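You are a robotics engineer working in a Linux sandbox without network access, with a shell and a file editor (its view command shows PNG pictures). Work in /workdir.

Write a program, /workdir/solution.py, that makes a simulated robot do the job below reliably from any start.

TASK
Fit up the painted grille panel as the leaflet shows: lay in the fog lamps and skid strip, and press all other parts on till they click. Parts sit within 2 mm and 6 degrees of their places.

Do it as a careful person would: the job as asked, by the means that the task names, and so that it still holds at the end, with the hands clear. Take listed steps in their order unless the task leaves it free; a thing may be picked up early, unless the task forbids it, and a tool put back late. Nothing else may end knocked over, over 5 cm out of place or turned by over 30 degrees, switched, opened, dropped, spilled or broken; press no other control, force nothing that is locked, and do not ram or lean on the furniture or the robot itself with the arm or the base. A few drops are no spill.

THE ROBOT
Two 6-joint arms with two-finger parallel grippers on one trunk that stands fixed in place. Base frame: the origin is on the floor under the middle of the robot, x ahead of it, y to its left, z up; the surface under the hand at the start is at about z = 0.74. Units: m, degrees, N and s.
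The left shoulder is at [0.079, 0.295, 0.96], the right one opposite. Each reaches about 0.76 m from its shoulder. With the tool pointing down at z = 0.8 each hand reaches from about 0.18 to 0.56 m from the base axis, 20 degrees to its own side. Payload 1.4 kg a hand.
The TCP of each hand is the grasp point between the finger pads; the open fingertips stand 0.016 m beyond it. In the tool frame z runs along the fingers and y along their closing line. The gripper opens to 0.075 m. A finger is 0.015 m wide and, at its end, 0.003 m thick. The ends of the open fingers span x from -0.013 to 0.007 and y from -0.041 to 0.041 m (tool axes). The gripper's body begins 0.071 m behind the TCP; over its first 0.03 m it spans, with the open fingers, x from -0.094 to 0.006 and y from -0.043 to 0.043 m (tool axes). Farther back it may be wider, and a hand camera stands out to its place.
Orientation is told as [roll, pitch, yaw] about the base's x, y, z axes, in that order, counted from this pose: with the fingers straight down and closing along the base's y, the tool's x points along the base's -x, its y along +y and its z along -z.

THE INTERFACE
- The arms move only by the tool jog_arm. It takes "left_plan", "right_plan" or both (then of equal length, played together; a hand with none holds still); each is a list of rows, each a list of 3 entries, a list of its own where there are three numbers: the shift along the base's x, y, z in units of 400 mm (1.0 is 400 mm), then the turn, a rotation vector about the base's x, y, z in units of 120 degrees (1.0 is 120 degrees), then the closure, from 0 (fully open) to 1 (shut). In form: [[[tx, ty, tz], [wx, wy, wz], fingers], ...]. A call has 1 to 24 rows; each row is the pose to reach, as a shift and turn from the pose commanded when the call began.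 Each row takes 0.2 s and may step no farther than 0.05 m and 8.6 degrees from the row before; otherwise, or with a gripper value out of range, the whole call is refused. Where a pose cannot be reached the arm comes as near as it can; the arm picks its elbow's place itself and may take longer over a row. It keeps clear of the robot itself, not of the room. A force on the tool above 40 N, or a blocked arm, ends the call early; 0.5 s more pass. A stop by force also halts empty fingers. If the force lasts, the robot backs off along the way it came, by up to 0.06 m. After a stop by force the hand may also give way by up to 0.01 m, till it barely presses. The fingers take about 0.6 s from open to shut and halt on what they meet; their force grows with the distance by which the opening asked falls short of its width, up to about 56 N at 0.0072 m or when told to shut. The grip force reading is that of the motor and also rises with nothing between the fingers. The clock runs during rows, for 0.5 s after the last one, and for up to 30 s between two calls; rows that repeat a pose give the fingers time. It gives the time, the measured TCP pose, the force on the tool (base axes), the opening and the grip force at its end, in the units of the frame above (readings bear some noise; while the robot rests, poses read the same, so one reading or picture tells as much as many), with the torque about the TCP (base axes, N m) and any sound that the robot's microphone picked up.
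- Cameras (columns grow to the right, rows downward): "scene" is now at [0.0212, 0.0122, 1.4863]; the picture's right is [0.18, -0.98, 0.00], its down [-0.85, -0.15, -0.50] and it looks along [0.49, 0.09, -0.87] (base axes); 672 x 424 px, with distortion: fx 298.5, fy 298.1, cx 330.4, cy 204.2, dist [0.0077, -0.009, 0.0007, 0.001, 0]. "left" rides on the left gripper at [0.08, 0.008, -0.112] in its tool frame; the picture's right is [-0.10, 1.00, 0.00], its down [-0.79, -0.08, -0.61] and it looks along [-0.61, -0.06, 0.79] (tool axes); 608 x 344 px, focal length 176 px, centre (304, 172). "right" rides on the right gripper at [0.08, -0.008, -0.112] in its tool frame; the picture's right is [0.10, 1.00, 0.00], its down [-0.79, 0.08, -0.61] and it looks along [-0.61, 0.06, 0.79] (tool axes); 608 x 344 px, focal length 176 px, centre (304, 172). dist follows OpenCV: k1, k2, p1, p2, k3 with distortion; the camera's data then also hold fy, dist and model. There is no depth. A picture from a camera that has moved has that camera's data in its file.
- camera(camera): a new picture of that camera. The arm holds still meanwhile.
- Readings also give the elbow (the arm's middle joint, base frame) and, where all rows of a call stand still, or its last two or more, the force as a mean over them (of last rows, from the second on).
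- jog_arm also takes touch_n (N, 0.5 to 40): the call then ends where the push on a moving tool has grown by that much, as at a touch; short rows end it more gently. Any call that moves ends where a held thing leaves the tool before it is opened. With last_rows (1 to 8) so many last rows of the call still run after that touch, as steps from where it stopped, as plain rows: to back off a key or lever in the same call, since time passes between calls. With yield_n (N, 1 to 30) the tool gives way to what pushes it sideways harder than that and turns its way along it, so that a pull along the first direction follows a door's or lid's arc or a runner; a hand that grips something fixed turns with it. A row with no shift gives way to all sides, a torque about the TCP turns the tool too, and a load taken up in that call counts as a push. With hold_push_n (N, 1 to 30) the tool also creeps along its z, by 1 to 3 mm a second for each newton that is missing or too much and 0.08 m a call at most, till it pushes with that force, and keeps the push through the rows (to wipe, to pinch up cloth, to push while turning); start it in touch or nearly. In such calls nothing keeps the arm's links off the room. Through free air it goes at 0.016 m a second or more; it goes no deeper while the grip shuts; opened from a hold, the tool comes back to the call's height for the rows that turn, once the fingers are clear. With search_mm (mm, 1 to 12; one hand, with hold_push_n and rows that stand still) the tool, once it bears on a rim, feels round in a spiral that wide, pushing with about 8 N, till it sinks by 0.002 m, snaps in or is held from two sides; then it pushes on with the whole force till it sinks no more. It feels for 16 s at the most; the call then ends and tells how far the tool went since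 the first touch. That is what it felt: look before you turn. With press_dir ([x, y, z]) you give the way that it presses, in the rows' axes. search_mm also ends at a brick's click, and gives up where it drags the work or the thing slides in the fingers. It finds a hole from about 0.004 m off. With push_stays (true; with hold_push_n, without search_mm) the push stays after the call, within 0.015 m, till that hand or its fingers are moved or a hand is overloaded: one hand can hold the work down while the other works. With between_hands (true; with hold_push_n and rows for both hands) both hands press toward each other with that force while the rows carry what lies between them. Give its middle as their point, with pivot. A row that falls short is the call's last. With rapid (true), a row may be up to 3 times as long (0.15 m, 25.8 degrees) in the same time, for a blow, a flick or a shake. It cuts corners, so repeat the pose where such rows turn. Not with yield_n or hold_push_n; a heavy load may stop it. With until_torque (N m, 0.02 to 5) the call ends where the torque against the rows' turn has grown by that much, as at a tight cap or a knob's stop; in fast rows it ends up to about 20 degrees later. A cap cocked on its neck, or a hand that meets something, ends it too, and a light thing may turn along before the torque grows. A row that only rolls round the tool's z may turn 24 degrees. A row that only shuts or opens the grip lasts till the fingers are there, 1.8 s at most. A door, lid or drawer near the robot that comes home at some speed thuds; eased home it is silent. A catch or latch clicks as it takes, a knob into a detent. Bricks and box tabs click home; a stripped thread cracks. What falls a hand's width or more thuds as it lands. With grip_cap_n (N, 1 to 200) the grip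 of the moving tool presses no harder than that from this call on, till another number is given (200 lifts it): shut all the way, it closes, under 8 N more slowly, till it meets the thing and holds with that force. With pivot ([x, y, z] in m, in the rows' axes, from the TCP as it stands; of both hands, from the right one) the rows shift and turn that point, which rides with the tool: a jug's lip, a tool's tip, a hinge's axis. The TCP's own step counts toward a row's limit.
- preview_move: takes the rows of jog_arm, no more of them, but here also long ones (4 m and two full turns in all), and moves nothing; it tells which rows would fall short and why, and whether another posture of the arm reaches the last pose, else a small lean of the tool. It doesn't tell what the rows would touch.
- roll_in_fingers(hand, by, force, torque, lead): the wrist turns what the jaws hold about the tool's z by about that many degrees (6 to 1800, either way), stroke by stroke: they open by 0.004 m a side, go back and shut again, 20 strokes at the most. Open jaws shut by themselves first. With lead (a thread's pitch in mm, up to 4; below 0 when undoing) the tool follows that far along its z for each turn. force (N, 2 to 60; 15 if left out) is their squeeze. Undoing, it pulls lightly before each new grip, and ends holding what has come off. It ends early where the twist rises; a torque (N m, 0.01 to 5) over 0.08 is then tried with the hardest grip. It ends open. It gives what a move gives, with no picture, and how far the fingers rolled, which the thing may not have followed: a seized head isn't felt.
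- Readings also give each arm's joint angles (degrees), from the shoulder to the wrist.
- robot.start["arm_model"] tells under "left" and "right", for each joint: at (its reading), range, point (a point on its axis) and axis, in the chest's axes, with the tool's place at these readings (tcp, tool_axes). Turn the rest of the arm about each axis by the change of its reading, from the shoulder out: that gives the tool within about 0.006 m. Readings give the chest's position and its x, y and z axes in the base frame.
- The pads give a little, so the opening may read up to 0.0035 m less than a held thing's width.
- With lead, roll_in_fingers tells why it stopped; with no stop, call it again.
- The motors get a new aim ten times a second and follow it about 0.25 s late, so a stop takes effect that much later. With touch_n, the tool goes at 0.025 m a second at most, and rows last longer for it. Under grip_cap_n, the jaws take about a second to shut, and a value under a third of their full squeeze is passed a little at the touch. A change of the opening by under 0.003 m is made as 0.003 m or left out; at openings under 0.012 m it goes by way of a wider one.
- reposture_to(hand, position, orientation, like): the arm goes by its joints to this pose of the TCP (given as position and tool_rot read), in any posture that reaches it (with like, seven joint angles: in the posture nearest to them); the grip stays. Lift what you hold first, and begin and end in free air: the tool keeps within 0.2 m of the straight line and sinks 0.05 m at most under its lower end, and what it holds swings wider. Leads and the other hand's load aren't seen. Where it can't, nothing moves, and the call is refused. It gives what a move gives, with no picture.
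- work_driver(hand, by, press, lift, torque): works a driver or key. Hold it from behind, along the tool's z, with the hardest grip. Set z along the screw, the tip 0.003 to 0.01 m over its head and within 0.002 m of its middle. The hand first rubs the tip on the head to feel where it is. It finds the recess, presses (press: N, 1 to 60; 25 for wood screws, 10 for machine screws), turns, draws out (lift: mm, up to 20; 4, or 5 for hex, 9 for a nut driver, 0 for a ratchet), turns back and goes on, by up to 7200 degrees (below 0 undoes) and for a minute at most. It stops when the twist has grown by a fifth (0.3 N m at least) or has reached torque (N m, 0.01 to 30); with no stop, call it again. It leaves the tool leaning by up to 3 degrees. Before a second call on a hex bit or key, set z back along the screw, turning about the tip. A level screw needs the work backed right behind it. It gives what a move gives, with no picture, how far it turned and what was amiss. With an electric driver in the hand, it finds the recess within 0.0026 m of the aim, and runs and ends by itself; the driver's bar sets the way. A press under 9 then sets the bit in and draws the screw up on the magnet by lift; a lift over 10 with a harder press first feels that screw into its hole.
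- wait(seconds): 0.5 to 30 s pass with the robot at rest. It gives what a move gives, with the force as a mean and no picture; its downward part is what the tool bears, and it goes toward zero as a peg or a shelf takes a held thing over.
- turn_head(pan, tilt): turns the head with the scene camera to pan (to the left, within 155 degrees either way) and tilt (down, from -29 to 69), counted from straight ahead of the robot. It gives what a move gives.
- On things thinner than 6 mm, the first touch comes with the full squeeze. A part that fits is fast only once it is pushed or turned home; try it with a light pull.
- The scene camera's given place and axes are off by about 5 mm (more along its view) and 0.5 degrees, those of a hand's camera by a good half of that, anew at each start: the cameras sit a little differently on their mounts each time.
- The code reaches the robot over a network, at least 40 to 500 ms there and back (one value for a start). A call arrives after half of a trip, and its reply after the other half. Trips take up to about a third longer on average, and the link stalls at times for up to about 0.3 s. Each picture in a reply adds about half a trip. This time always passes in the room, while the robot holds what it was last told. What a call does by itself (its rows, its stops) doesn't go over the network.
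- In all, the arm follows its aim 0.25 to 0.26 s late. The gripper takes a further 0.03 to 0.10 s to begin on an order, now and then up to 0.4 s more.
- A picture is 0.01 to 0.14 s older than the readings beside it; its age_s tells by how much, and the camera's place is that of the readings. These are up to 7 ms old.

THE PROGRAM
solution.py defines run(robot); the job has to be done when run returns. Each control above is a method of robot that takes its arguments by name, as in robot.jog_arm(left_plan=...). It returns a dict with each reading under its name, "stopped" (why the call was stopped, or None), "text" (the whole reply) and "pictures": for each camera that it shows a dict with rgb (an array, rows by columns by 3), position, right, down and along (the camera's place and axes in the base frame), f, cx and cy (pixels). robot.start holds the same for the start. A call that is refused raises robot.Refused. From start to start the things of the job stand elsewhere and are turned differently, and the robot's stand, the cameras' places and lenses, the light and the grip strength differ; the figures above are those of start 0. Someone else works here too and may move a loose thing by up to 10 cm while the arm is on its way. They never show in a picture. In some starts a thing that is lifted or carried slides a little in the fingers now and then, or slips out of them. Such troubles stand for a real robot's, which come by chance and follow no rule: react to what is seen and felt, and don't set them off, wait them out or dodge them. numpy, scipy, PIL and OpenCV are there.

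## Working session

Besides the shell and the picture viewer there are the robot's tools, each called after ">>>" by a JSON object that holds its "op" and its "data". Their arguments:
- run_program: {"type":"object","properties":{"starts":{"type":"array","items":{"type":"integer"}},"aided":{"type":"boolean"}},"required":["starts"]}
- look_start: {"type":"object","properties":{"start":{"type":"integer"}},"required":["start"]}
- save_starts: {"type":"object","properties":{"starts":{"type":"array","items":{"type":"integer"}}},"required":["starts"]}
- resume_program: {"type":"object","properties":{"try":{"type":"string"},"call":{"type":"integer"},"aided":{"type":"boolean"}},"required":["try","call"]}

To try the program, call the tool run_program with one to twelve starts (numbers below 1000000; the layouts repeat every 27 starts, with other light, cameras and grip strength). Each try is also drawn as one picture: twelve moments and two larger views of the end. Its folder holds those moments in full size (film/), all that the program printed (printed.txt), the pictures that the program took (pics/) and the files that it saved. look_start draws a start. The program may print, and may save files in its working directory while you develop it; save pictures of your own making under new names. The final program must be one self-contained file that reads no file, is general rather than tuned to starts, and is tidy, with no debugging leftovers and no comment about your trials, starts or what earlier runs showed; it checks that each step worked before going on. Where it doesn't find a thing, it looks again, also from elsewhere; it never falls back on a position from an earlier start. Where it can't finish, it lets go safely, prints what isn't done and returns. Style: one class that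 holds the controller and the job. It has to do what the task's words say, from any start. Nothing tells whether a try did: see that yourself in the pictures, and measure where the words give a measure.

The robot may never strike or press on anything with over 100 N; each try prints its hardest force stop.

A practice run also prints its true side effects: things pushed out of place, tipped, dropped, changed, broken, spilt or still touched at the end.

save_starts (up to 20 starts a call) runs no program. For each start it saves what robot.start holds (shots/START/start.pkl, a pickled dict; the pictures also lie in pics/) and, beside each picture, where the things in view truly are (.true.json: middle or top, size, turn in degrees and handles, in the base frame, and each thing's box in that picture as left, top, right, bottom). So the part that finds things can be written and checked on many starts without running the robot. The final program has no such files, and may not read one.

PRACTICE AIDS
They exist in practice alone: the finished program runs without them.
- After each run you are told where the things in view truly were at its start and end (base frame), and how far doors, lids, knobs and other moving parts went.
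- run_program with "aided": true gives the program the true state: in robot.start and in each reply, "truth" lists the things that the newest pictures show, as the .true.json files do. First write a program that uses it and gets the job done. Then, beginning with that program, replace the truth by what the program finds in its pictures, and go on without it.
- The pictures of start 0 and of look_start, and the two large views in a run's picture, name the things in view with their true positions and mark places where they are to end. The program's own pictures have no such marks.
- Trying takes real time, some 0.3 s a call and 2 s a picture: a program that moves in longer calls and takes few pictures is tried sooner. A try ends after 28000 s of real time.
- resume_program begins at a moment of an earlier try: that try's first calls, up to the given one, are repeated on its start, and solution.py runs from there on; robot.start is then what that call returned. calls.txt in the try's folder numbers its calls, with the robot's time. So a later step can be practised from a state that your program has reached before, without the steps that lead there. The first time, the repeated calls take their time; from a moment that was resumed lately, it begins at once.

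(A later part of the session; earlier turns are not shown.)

View /workdir/v/a.png

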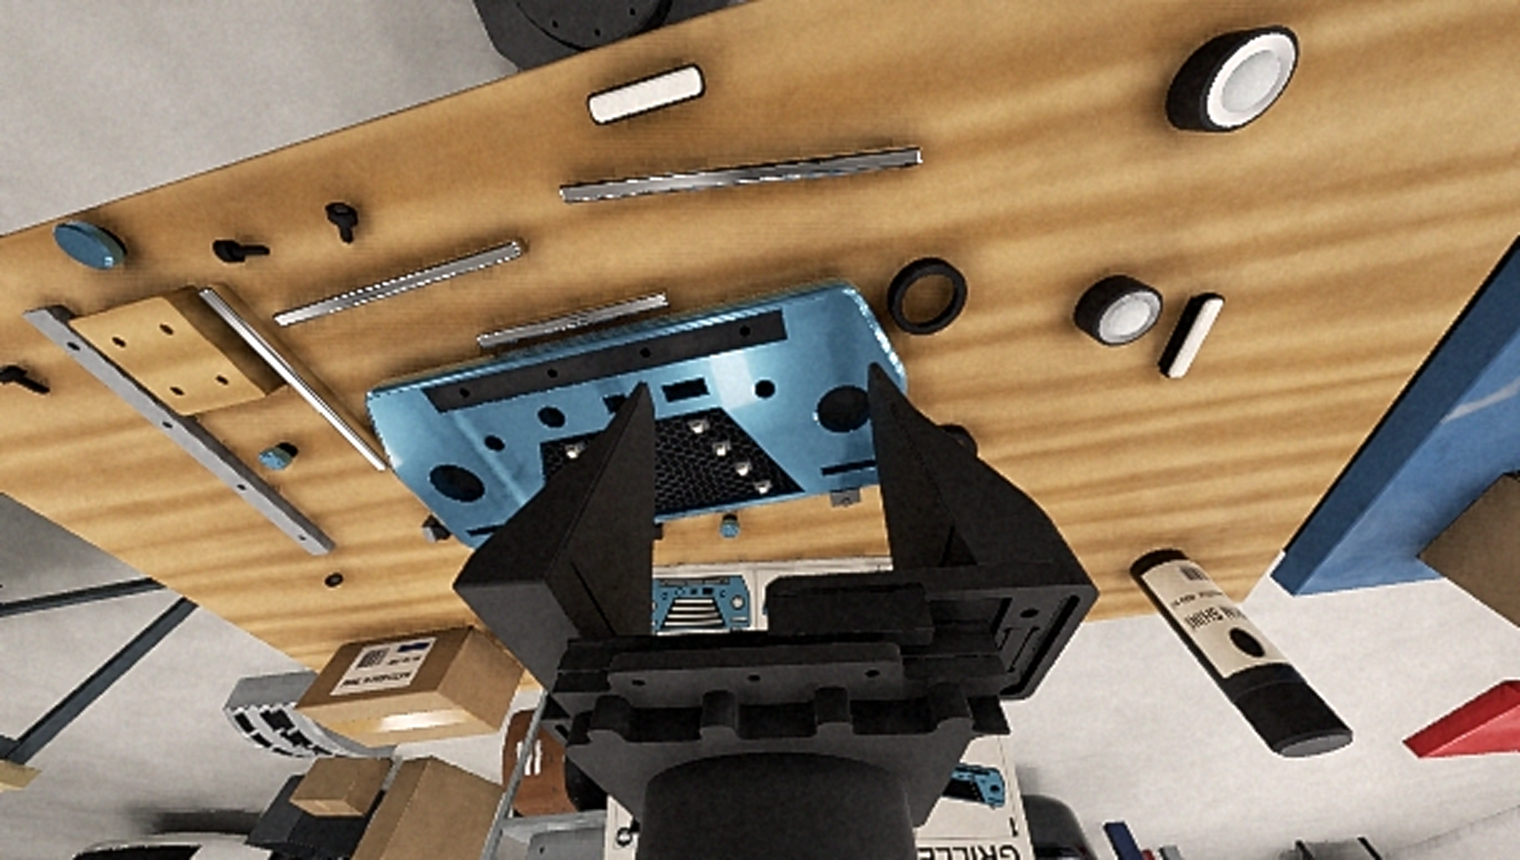

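```bash
cd /workdir; cat > dev/base0.py <<'EOF'
import numpy as np, pickle, time
from scipy.spatial.transform import Rotation as Rot
R0=np.diag([-1.,1.,-1.])
def rv(v): return Rot.from_rotvec(v).as_matrix()
def rpy2R(r): return Rot.from_euler('xyz',r,degrees=True).as_matrix()@R0
def logR(R): return Rot.from_matrix(R).as_rotvec()
np.set_printoptions(precision=4,suppress=True,linewidth=200)
class B:
    def __init__(s,robot):
        s.r=robot; s.last=robot.start; s.log=[]
        s.cp={h:np.array(s.last[h+'_position']) for h in ('left','right')}
        s.cR={h:rpy2R(s.last[h+'_tool_rot']) for h in ('left','right')}
        s.g={'left':0.,'right':0.}
    def pos(s,h): return np.array(s.last[h+'_position'])
    def rot(s,h): return rpy2R(s.last[h+'_tool_rot'])
    def rec(s,tag,r):
        s.last={**s.last,**r}
        s.log.append((tag,r)); return r
    def move(s,h,p=None,R=None,g=None,step=0.04,hold=0,**kw):
        p=s.cp[h] if p is None else np.array(p,float); R=s.cR[h] if R is None else R
        if g is not None: s.g[h]=g
        d=p-s.cp[h]; w=logR(R@s.cR[h].T)
        n=max(1,int(np.ceil(max(np.linalg.norm(d)/step,np.degrees(np.linalg.norm(w))/8))))
        if n+hold>24:
            s.move(h,s.cp[h]+d/2,rv(w/2)@s.cR[h],step=step); return s.move(h,p,R,step=step,hold=hold,**kw)
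        rows=[[list(d*min(k,n)/n/0.4),list(np.degrees(w)*min(k,n)/n/120),s.g[h]] for k in range(1,n+1+hold)]
        t=time.time()
        r=s.rec('move',s.r.jog_arm(**{h+'_plan':rows},**kw))
        s.cp[h]=p; s.cR[h]=R
        print('move',h,p,'err',(s.pos(h)-p)*1000,np.degrees(logR(s.rot(h)@R.T)).round(1),'F',r[h+'_wrist_force'],'w',r[h+'_gripper_width'],r['stopped'],list(r.get('pictures',{})),'t',r['clock'],round(time.time()-t,2))
        return r
    def cam(s,c,tag=''):
        t=time.time()
        r=s.rec('cam '+c+' '+tag,s.r.camera(camera=c)); print('cam',c,tag,round(time.time()-t,2)); return r['pictures'][c]
    def save(s): pickle.dump(s.log,open('log.pkl','wb'))
EOF
cat > dev/e1.py <<'EOF'
def run(robot):
    b=B(robot)
    r=b.move('right',[0.12,-0.55,1.0],rpy2R([0,0,-70])); print(r['text']); print(list(r))
    b.move('left',[0.12,0.55,1.0],rpy2R([0,0,70]))
    b.cam('scene'); print(b.last['text'])
    b.move('left',[0.40,0.25,1.0],rpy2R([0,-30,0]))
    for p,o in [([0.58,0.2,1.0],[0,-70,-10]),([0.66,0.2,1.03],[0,-80,-10]),([0.66,0.1,1.03],[0,-80,-18]),([0.66,0.1,0.95],[0,-80,-18]),([0.66,0.22,0.95],[0,-80,-8]),([0.66,0.16,0.9],[0,-70,-12]),
       ([0.58,0.12,0.92],[0,-35,-10]),([0.55,0.12,0.86],[0,-25,0]),([0.55,0.25,0.86],[0,-25,0]),([0.55,0.0,0.86],[0,-35,-20]),([0.45,0.12,0.82],[0,0,0]),([0.45,0.25,0.82],[0,0,0]),([0.38,0.12,0.80],[0,-10,0]),([0.40,0.35,0.80],[0,0,0]),([0.42,0.50,0.80],[0,0,0]),([0.3,0.22,0.78],[0,-20,0]),([0.25,0.17,0.78],[0,-20,0])]:
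        b.move('left',p,rpy2R(o),hold=1); b.cam('left')
    b.move('left',[0.3,0.3,0.95],rpy2R([0,0,0]))
    b.move('left',[0.12,0.55,1.0],rpy2R([0,0,70]))
    b.move('right',[0.3,-0.3,0.9],rpy2R([0,0,0]))
    for p,o in [([0.27,-0.24,0.78],[0,-20,0]),([0.28,-0.12,0.78],[0,-10,0]),([0.34,-0.42,0.78],[0,-10,0]),([0.37,-0.25,0.82],[0,-10,0]),([0.46,-0.256,0.785],[0,-20,0]),([0.58,-0.162,0.785],[0,-30,0]),([0.58,-0.162,0.785],[0,-30,40]),([0.6,0.05,0.82],[0,-50,35]),([0.5,-0.05,0.83],[0,-20,10])]:
        b.move('right',p,rpy2R(o),hold=1); b.cam('right')
    b.save()
EOF
cat dev/base0.py dev/e1.py > solution.py
```

```text
(no output)
```

>>> {"op": "run_program", "data": {"starts": [0], "aided": true}}

```text
start 0: the program ran to its end; ended at 67 s after 59 calls; force stops 0; side effects: none; picture: runs/004_start0/film.png
truly, at the start (base frame, m): fog lamp middle [0.41, 0.502, 0.758], turned -97.0 degrees; fog lamp middle [0.27, 0.518, 0.758], turned 159.0 degrees; skid strip middle [0.457, -0.327, 0.746], turned 3.0 degrees; longest chrome slat middle [0.283, 0.222, 0.747], turned 88.0 degrees; long chrome slat middle [0.324, -0.047, 0.747], turned -82.0 degrees; short chrome slat middle [0.401, -0.177, 0.747], turned 7.0 degrees; shortest chrome slat middle [0.367, 0.075, 0.747], turned 96.0 degrees; lamp ring middle [0.545, 0.39, 0.749], turned 129.0 degrees; lamp ring middle [0.384, 0.355, 0.749], turned 76.0 degrees; running lamp middle [0.443, 0.574, 0.749], turned -1.0 degrees; running lamp middle [0.235, 0.173, 0.749], turned 96.0 degrees; parking sensor middle [0.621, 0.162, 0.75], turned -51.0 degrees; parking sensor middle [0.464, -0.256, 0.75], turned -4.0 degrees; radar cover middle [0.616, 0.063, 0.748], turned -98.0 degrees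; front camera middle [0.582, -0.162, 0.751], turned -16.0 degrees; towing eye cover middle [0.271, -0.242, 0.748], turned 130.0 degrees
truly, at the end (base frame, m): fog lamp middle [0.41, 0.502, 0.758], turned -97.0 degrees; fog lamp middle [0.27, 0.518, 0.758], turned 159.0 degrees; skid strip middle [0.457, -0.327, 0.746], turned 3.0 degrees; longest chrome slat middle [0.283, 0.222, 0.747], turned 88.0 degrees; long chrome slat middle [0.324, -0.047, 0.747], turned -82.0 degrees; short chrome slat middle [0.401, -0.177, 0.747], turned 7.0 degrees; shortest chrome slat middle [0.367, 0.075, 0.747], turned 96.0 degrees; lamp ring middle [0.545, 0.39, 0.749], turned 129.0 degrees; lamp ring middle [0.384, 0.355, 0.749], turned 76.0 degrees; running lamp middle [0.443, 0.574, 0.749], turned -1.0 degrees; running lamp middle [0.235, 0.173, 0.749], turned 96.0 degrees; parking sensor middle [0.621, 0.162, 0.75], turned -51.0 degrees; parking sensor middle [0.464, -0.256, 0.75], turned -4.0 degrees; radar cover middle [0.616, 0.063, 0.748], turned -98.0 degrees; front camera middle [0.582, -0.162, 0.751], turned -16.0 degrees; towing eye cover middle [0.271, -0.242, 0.748], turned 130.0 degrees
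6] [-0.3 -0.2 -0.2] F [-3.2, 1.7, -0.3] w 0.075 None [] t 26.6 2.35
cam left  0.91
move left [0.45 0.12 0.82] err [ 0.9 -0.4  1.2] [ 0.1 -0.6 -0.3] F [-3.3, 0.1, -0.4] w 0.075 None [] t 28.9 1.78
cam left  0.63
move left [0.45 0.25 0.82] err [-1.9  1.4 -1.7] [0.5 0.2 0.2] F [4.8, -1.2, 0.4] w 0.075 None [] t 30.8 1.53
cam left  0.52
move left [0.38 0.12 0.8 ] err [-0.9  1.9 -1.9] [ 0.   0.6 -0.2] F [1.4, -0.4, 0.0] w 0.075 None [] t 32.7 1.54
cam left  0.91
move left [0.4  0.35 0.8 ] err [0.  1.  2.4] [ 0.2 -0.2  0.1] F [-1.4, -0.5, 0.2] w 0.075 None [] t 35.0 1.93
cam left  0.66
move left [0.42 0.5  0.8 ] err [ 1.7 -0.9  1. ] [ 0.4 -0.1  0.1] F [-1.1, -1.2, -0.6] w 0.075 None [] t 36.9 1.45
cam left  0.54
move left [0.3  0.22 0.78] err [-0.3 -1.1 -1.3] [-0.2  0.7 -0.3] F [0.7, -0.8, -0.3] w 0.075 None [] t 39.6 2.17
cam left  0.8
move left [0.25 0.17 0.78] err [50.  48.6 -0.5] [-0.3  0.5 -0.3] F [0.8, 0.5, 0.5] w 0.075 None [] t 40.8 0.79
cam left  0.56
move left [0.3  0.3  0.95] err [47.6 46.6 -0.7] [ 0.   0.  -0.2] F [-2.4, -2.7, -1.6] w 0.075 None [] t 42.9 1.91
move left [0.12 0.55 1.  ] err [49.5 48.6  0.8] [ 0.1 -0.1 -0.5] F [-1.0, -3.0, -2.0] w 0.075 None [] t 45.3 2.34
move right [ 0.3 -0.3  0.9] err [-1.6 -0.3  2.2] [ 0.3  0.1 -0.2] F [-1.1, -1.1, 0.6] w 0.075 None [] t 47.8 1.77
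move right [ 0.27 -0.24  0.78] err [ 5.7 -3.8 11.4] [0.3 1.4 0.2] F [0.0, -0.7, 1.2] w 0.075 None [] t 49.2 1.08
cam right  0.54
move right [ 0.28 -0.12  0.78] err [ 0.9 -5.5  8.5] [-0.2  1.3 -0. ] F [-1.4, -0.1, -0.3] w 0.075 None [] t 51.2 1.7
cam right  0.72
move right [ 0.34 -0.42  0.78] err [ 0.8 -4.5 10.9] [-0.4  1.4 -0.3] F [-1.6, 1.8, 0.5] w 0.075 None [] t 53.9 2.47
cam right  0.55
move right [ 0.37 -0.25  0.82] err [ 1.3 -5.2 10.7] [0.2 1.3 0.1] F [-1.2, -0.5, -1.0] w 0.075 None [] t 56.0 1.94
cam right  0.63
move right [ 0.46  -0.256  0.785] err [-1.2 -3.1  9. ] [0.3 1.7 0.2] F [-1.7, 0.3, 0.1] w 0.075 None [] t 57.8 1.29
cam right  0.47
move right [ 0.58  -0.162  0.785] err [ 1.9 -4.6 11.9] [0.3 1.5 0.2] F [-2.3, -0.9, -0.5] w 0.075 None [] t 59.7 1.29
cam right  0.58
move right [ 0.58  -0.162  0.785] err [ 1.9 -3.3 11. ] [-1.   0.8 -0.3] F [-2.0, -0.5, 0.7] w 0.075 None [] t 61.8 1.55
cam right  0.87
move right [0.6  0.05 0.82] err [ 0.7 -4.7 11. ] [-1.   1.3  0.2] F [-5.1, -2.8, -0.5] w 0.075 None [] t 64.1 2.05
cam right  0.6
move right [ 0.5  -0.05  0.83] err [ 0.5 -4.7  3.8] [-0.3  1.9  0.5] F [4.2, 1.7, -0.6] w 0.075 None [] t 66.2 1.81
cam right  0.57
```

```bash
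cd /workdir; ls runs/004_start0 runs/004_start0/pics | head -80; head -70 runs/004_start0/printed.txt; cat runs/004_start0/calls.txt | sed -n '36,48p'
```

```text
runs/004_start0:
calls.txt
film
film.png
log.pkl
pics
printed.txt
solution.py

runs/004_start0/pics:
000_left.json
000_left.png
000_right.json
000_right.png
000_scene.json
000_scene.png
004_scene.json
004_scene.png
008_left.json
008_left.png
010_left.json
010_left.png
012_left.json
012_left.png
015_left.json
015_left.png
017_left.json
017_left.png
019_left.json
019_left.png
022_left.json
022_left.png
024_left.json
024_left.png
026_left.json
026_left.png
029_left.json
029_left.png
031_left.json
031_left.png
033_left.json
033_left.png
036_left.json
036_left.png
038_left.json
038_left.png
040_left.json
040_left.png
043_left.json
043_left.png
045_left.json
045_left.png
051_right.json
051_right.png
054_right.json
054_right.png
056_right.json
056_right.png
058_right.json
058_right.png
061_right.json
061_right.png
063_right.json
063_right.png
066_right.json
066_right.png
068_right.json
068_right.png
070_right.json
070_right.png
move right [ 0.12 -0.55  1.  ] err [ 0.2  1.  -1.2] [-0.2  0.   0.5] F [0.0, 2.4, -1.2] w 0.075 None [] t 2.4 2.31
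clock: 2.4
left_position: [0.3252, 0.2256, 0.9702]
left_tool_rot: [0.2, -0.2, 0.0]
left_wrist_force: [-0.2, -0.2, -0.4]
left_torque: [-0.02, 0.0, 0.01]
left_gripper_width: 0.075
left_grasp_force: 0.0
left_joint angles: [13.7, 9.9, 0.0, 96.0, 73.9, 90.2, 13.7]
left_elbow: [0.1241, 0.2849, 1.2201]
right_position: [0.1202, -0.549, 0.9988]
right_tool_rot: [-0.1, -0.2, -69.5]
right_wrist_force: [0.0, 2.4, -1.2]
right_torque: [-0.04, 0.01, 0.01]
right_gripper_width: 0.075
right_grasp_force: 0.2
right_joint angles: [-75.4, 5.9, 0.0, 94.0, 79.8, 90.1, -5.9]
right_elbow: [0.0719, -0.3459, 1.223]
right joints allow a turn about the tool's z of: [130.0, -120.0]
chest position: [0.0001, -0.0001, 0.9597]
chest axes: [[1.0, 0.0, 0.0], [0.0, 1.0, 0.0], [0.0, 0.0, 1.0]]
head pan, tilt: [10.3, 60.2]
['stopped', 'text', 'clock', 'left_position', 'left_tool_rot', 'left_wrist_force', 'left_torque', 'left_gripper_width', 'left_grasp_force', 'left_joint angles', 'left_elbow', 'right_position', 'right_tool_rot', 'right_wrist_force', 'right_torque', 'right_gripper_width', 'right_grasp_force', 'right_joint angles', 'right_elbow', "right joints allow a turn about the tool's z of", 'chest position', 'chest axes', 'head pan, tilt', 'truth', 'pictures']
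move left [0.12 0.55 1.  ] err [-2.1 -3.8 -1.1] [ 0.3 -0.1 -0.2] F [-0.1, -3.3, -2.8] w 0.075 None [] t 5.1 2.07
cam scene  0.93
taken
move left [0.4  0.25 1.  ] err [-4.9  0.  -1.7] [-0.2  0.3  0.5] F [1.3, 0.3, 0.5] w 0.075 None [] t 8.2 2.76
move left [0.58 0.2  1.  ] err [-2.2  1.1  0.3] [0.1 0.7 0.5] F [-1.0, 1.0, -0.2] w 0.075 None [] t 10.3 1.28
cam left  1.05
move left [0.66 0.2  1.03] err [-0.8 -2.2  1.8] [-0.1  0.2 -0.1] F [0.5, -0.5, 1.3] w 0.075 None [] t 12.0 1.08
cam left  0.54
move left [0.66 0.1  1.03] err [-0.5  0.9  2.8] [-0.2 -0.2  0.1] F [-3.4, 1.4, -0.1] w 0.075 None [] t 13.7 1.05
cam left  0.6
move left [0.66 0.1  0.95] err [0.5 0.2 5.4] [-0.2 -0.2  0. ] F [-0.1, -0.2, 0.9] w 0.075 None [] t 15.4 1.03
cam left  0.83
move left [0.66 0.22 0.95] err [ 2.4  0.6 -0.9] [0.  0.2 0.1] F [1.5, -0.2, -0.1] w 0.075 None [] t 17.1 1.01
cam left  0.45
move left [0.66 0.16 0.9 ] err [-0.5  0.2  3.7] [-0.1 -0.5 -0. ] F [1.5, 0.1, -0.4] w 0.075 None [] t 18.6 0.75
cam left  0.47
move left [0.58 0.12 0.92] err [-1.1  2.   0.7] [-0.  -0.1  0.2] F [-4.3, 2.6, -1.0] w 0.075 None [] t 20.7 1.38
cam left  0.77
move left [0.55 0.12 0.86] err [-1.8  0.5  3. ] [-0.2  0.2 -0.3] F [-0.1, 0.3, 0.4] w 0.075 None [] t 22.2 1.03
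cam left  0.57
move left [0.55 0.25 0.86] err [ 0.7  0.1 -0.7] [0.3 0.6 0.2] F [1.5, 0.0, -0.5] w 0.075 None [] t 24.1 1.36
cam left  0.54
move left [0.55 0.   0.86] err [0.6 0.  2.6] [-0.3 -0.2 -0.2] F [-3.2, 1.7, -0.3] w 0.075 None [] t 26.6 2.35
cam left  0.91
move left [0.45 0.12 0.82] err [ 0.9 -0.4  1.2] [ 0.1 -0.6 -0.3] F [-3.3, 0.1, -0.4] w 0.075 None [] t 28.9 1.78
cam left  0.63
move left [0.45 0.25 0.82] err [-1.9  1.4 -1.7] [0.5 0.2 0.2] F [4.8, -1.2, 0.4] w 0.075 None [] t 30.8 1.53
cam left  0.52
move left [0.38 0.12 0.8 ] err [-0.9  1.9 -1.9] [ 0.   0.6 -0.2] F [1.4, -0.4, 0.0] w 0.075 None [] t 32.7 1.54
cam left  0.91
move left [0.4  0.35 0.8 ] err [0.  1.  2.4] [ 0.2 -0.2  0.1] F [-1.4, -0.5, 0.2] w 0.075 None [] t 35.0 1.93
cam left  0.66
move left [0.42 0.5  0.8 ] err [ 1.7 -0.9  1. ] [ 0.4 -0.1  0.1] F [-1.1, -1.2, -0.6] w 0.075 None [] t 36.9 1.45
cam left  0.54
move left [0.3  0.22 0.78] err [-0.3 -1.1 -1.3] [-0.2  0.7 -0.3] F [0.7, -0.8, -0.3] w 0.075 None [] t 39.6 2.17
cam left  0.8
move left [0.25 0.17 0.78] err [50.  48.6 -0.5] [-0.3  0.5 -0.3] F [0.8, 0.5, 0.5] w 0.075 None [] t 40.8 0.79
cam left  0.56
move left [0.3  0.3  0.95] err [47.6 46.6 -0.7] [ 0.   0.  -0.2] F [-2.4, -2.7, -1.6] w 0.075 None [] t 42.9 1.91
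move left [0.12 0.55 1.  ] err [49.5 48.6  0.8] [ 0.1 -0.1 -0.5] F [-1.0, -3.0, -2.0] w 0.075 None [] t 45.3 2.34
move right [ 0.3 -0.3  0.9] err [-1.6 -0.3  2.2] [ 0.3  0.1 -0.2] F [-1.1, -1.1, 0.6] w 0.075 None [] t 47.8 1.77
move right [ 0.27 -0.24  0.78] err [ 5.7 -3.8 11.4] [0.3 1.4 0.2] F [0.0, -0.7, 1.2] w 0.075 None [] t 49.2 1.08
cam right  0.54
move right [ 0.28 -0.12  0.78] err [ 0.9 -5.5  8.5] [-0.2  1.3 -0. ] F [-1.4, -0.1, -0.3] w 0.075 None [] t 51.2 1.7
cam right  0.72
move right [ 0.34 -0.42  0.78] err [ 0.8 -4.5 10.9] [-0.4  1.4 -0.3] F [-1.6, 1.8, 0.5] w 0.075 None [] t 53.9 2.47
cam right  0.55
36 39.8 s camera
37 40.8 s jog_arm
38 40.9 s camera
39 42.9 s jog_arm
40 45.3 s jog_arm
41 47.8 s jog_arm
42 49.2 s jog_arm
43 49.4 s camera
44 51.2 s jog_arm
45 51.3 s camera
46 53.9 s jog_arm
47 54.0 s camera
48 56.0 s jog_arm
```

```bash
cd /workdir; python3 -c "
import pickle
L=pickle.load(open('runs/004_start0/log.pkl','rb'))
for i in [34,36,41]:
    print(i,L[i][0]); print('\n'.join(l for l in L[i][1]['text'].split('\n') if not l.startswith(('chest','head'))))
print(list(L[2][1]))
print(L[2][1]['truth'] if 0 else '')
"
cat > dev/mont.py <<'EOF'
import cv2,sys,numpy as np
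def mont(ims,cols,out,fx=1):
    ims=[cv2.resize(i,None,fx=fx,fy=fx,interpolation=cv2.INTER_CUBIC) if fx!=1 else i for i in ims]
    H=max(i.shape[0] for i in ims);W=max(i.shape[1] for i in ims)
    ims=[cv2.copyMakeBorder(i,0,H-i.shape[0],0,W-i.shape[1],cv2.BORDER_CONSTANT) for i in ims]
    while len(ims)%cols: ims.append(np.zeros_like(ims[0]))
    cv2.imwrite(out,np.vstack([np.hstack(ims[i:i+cols]) for i in range(0,len(ims),cols)]))
if __name__=='__main__':
    mont([cv2.imread(f) for f in sys.argv[4:]],int(sys.argv[2]),sys.argv[1],float(sys.argv[3]))
EOF
cd runs/004_start0/pics; python3 -c "
import cv2,sys
sys.path.insert(0,'/workdir/dev')
from mont import mont
mont([cv2.imread(f'{i:03d}_left.png')[::-1,::-1].copy() for i in [10,12,15,17]],2,'/workdir/v/a.png',1.6)
mont([cv2.imread('004_scene.png')],1,'/workdir/v/b.png',2.5)
"
```

```text
34 move
clock: 39.6
left_position: [0.2997, 0.2189, 0.7787]
left_tool_rot: [-0.2, -19.3, -0.2]
left_wrist_force: [0.7, -0.8, -0.3]
left_torque: [-0.01, 0.01, -0.04]
left_gripper_width: 0.075
left_grasp_force: 0.1
left_joint angles: [19.6, 9.4, 0.0, 146.9, 5.4, 96.1, 18.4]
left_elbow: [0.119, 0.2788, 1.2202]
right_position: [0.12, -0.5493, 0.9988]
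right_tool_rot: [-0.1, -0.3, -69.5]
right_wrist_force: [0.5, 0.9, -0.8]
right_torque: [0.0, 0.0, 0.03]
right_gripper_width: 0.075
right_grasp_force: 0.0
right_joint angles: [-75.4, 5.9, 0.0, 94.0, 79.8, 90.1, -5.9]
right_elbow: [0.0719, -0.3459, 1.223]
left joints allow a turn about the tool's z of: [150.0, -100.0]
36 move
clock: 40.8
left_position: [0.3, 0.2186, 0.7795]
left_tool_rot: [-0.3, -19.5, -0.2]
left_wrist_force: [0.8, 0.5, 0.5]
left_torque: [-0.01, 0.03, -0.03]
left_gripper_width: 0.075
left_grasp_force: 0.1
left_joint angles: [19.6, 9.2, 0.0, 146.9, 5.4, 96.1, 18.4]
left_elbow: [0.1188, 0.279, 1.221]
left hand out of reach, approached as far as the arm can: row 1 (row 1: the arm would meet the robot's body; short by 0.034 m and 0.0 degrees)
right_position: [0.1201, -0.5493, 0.9988]
right_tool_rot: [-0.1, -0.3, -69.5]
right_wrist_force: [0.2, 1.3, -0.8]
right_torque: [-0.03, -0.01, -0.02]
right_gripper_width: 0.075
right_grasp_force: 0.1
right_joint angles: [-75.4, 5.9, 0.0, 94.0, 79.8, 90.1, -5.9]
right_elbow: [0.0719, -0.3459, 1.223]
left joints allow a turn about the tool's z of: [150.0, -100.0]
41 move
clock: 49.2
left_position: [0.1697, 0.5995, 1.0009]
left_tool_rot: [0.0, -0.2, 69.7]
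left_wrist_force: [-0.7, -1.4, -0.8]
left_torque: [0.0, 0.02, -0.05]
left_gripper_width: 0.075
left_grasp_force: 0.1
left_joint angles: [-69.9, 20.4, 0.0, 75.7, 83.7, 90.0, -0.2]
left_elbow: [0.0989, 0.405, 1.207]
right_position: [0.2757, -0.2438, 0.7914]
right_tool_rot: [0.3, -18.6, 0.1]
right_wrist_force: [0.0, -0.7, 1.2]
right_torque: [0.02, 0.06, 0.04]
right_gripper_width: 0.075
right_grasp_force: 0.0
right_joint angles: [15.1, 0.8, 0.0, 152.1, 9.0, 94.4, 14.3]
right_elbow: [0.0831, -0.2939, 1.2239]
right hand out of reach, approached as far as the arm can: row 4 (row 4: the arm would meet the robot's body; short by 0.01 m and 1.0 degrees)
right joints allow a turn about the tool's z of: [110.0, -110.0]
['stopped', 'text', 'taken', 'truth', 'pictures']
```

View /workdir/v/a.png

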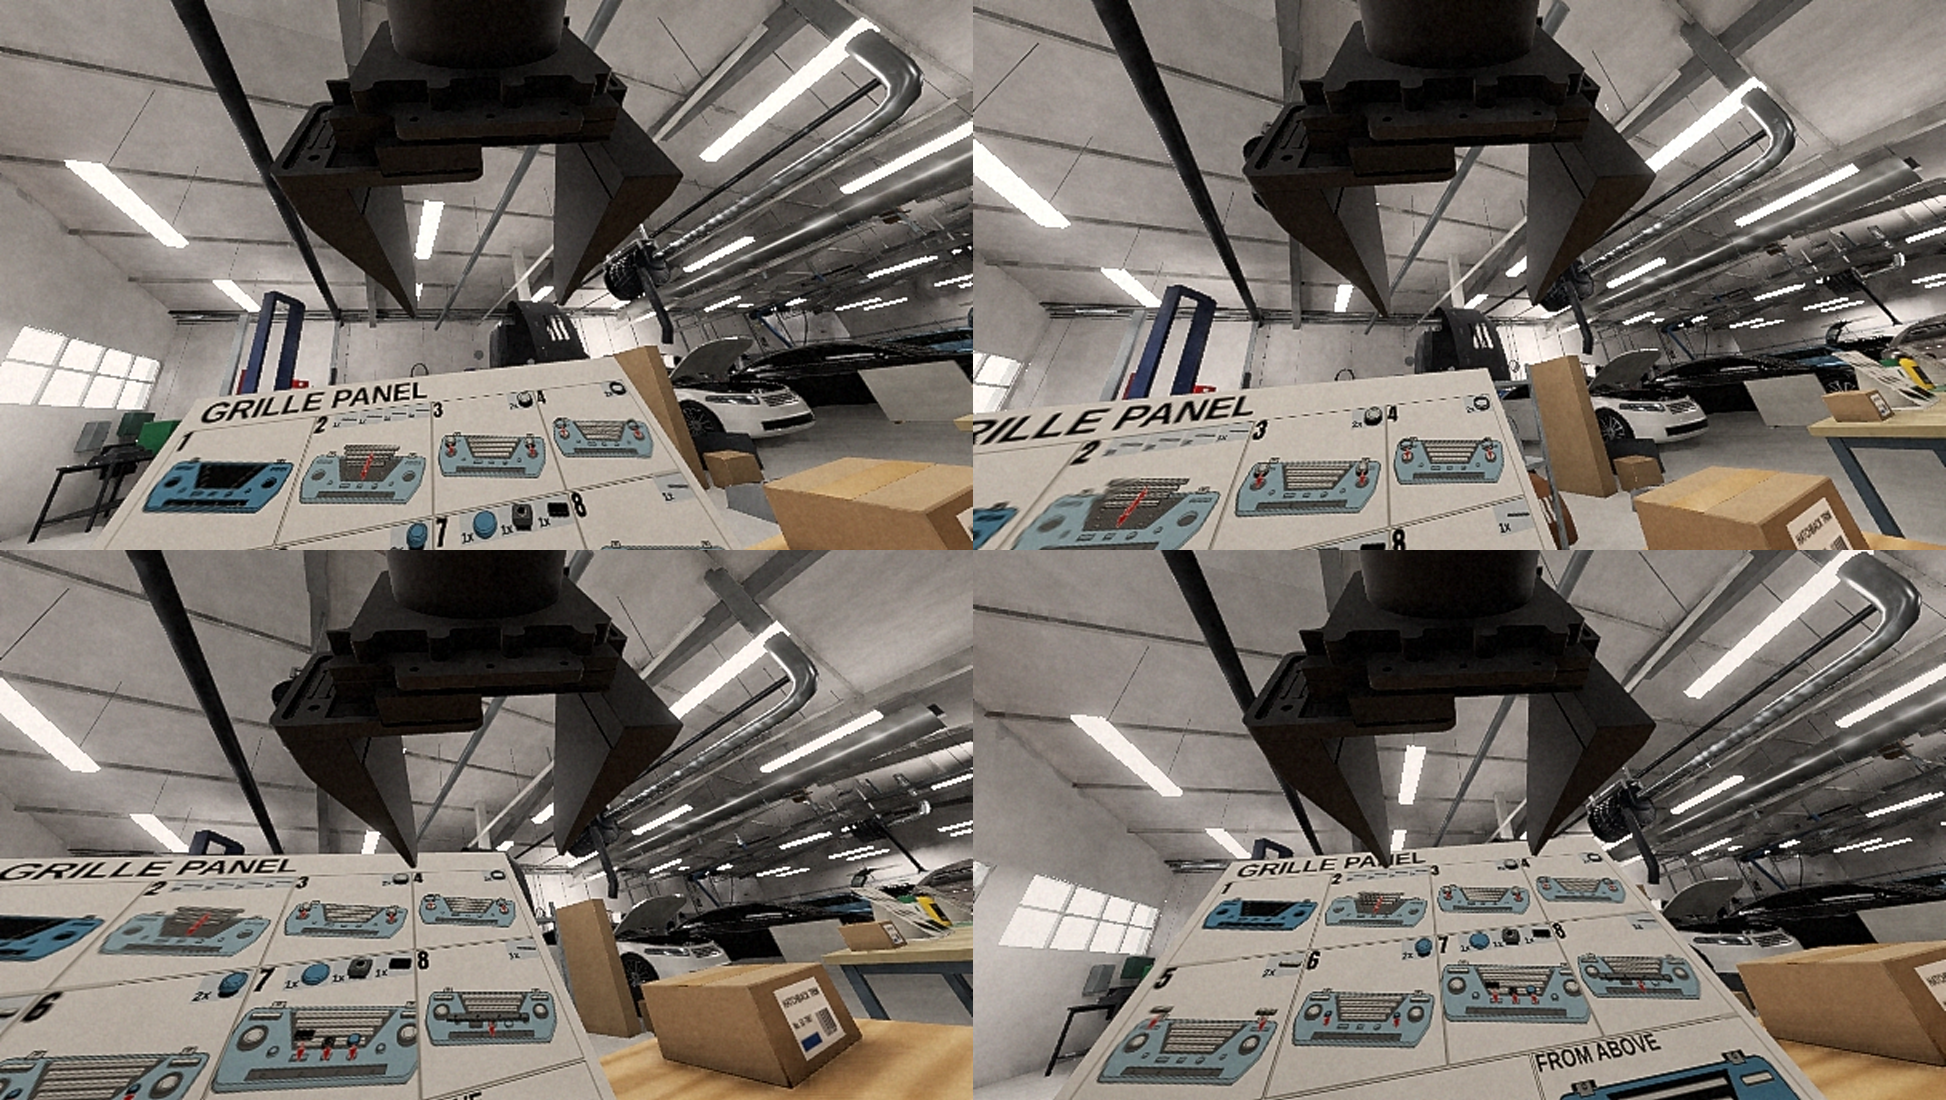

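View /workdir/v/b.png

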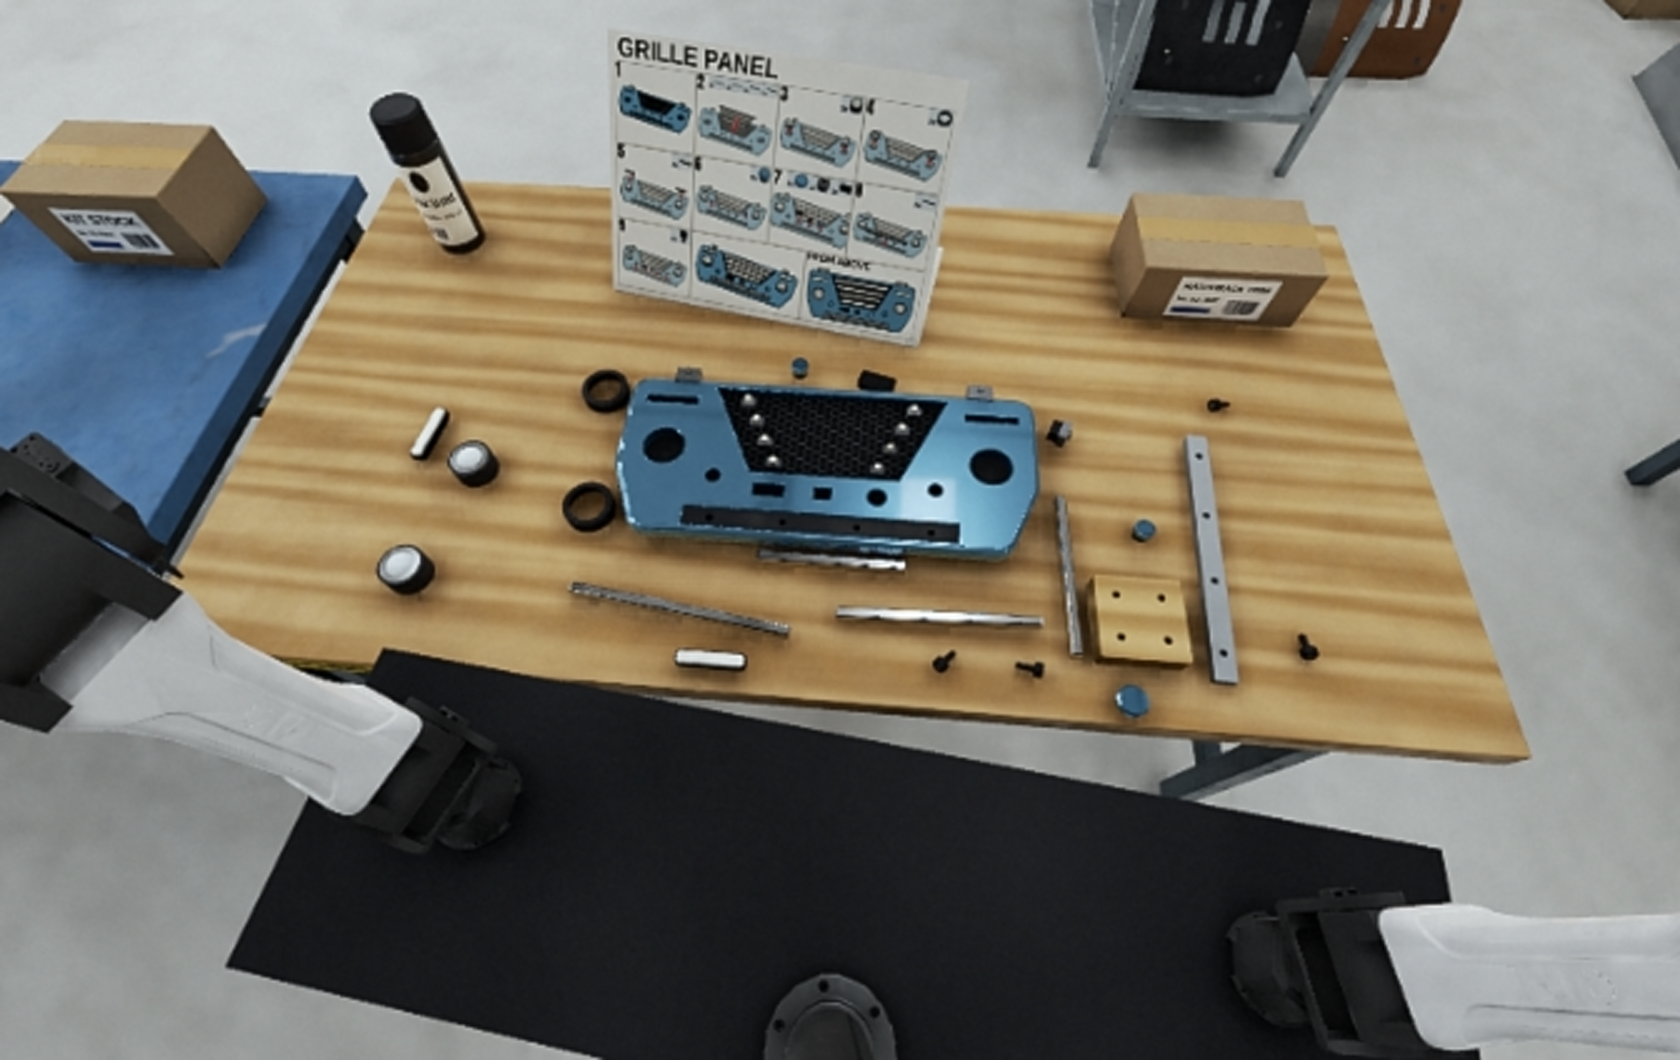

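```bash
cd /workdir/runs/004_start0/pics; python3 -c "
import cv2,sys
sys.path.insert(0,'/workdir/dev')
from mont import mont
mont([cv2.imread(f'{i:03d}_left.png')[::-1,::-1].copy() for i in [19,22,24,26,31,36]],2,'/workdir/v/a.png',1.6)
mont([cv2.imread(f'{i:03d}_right.png')[::-1,::-1].copy() for i in [51,54,56,61,63,66]],2,'/workdir/v/b.png',1.6)
"
```

```text
(no output)
```

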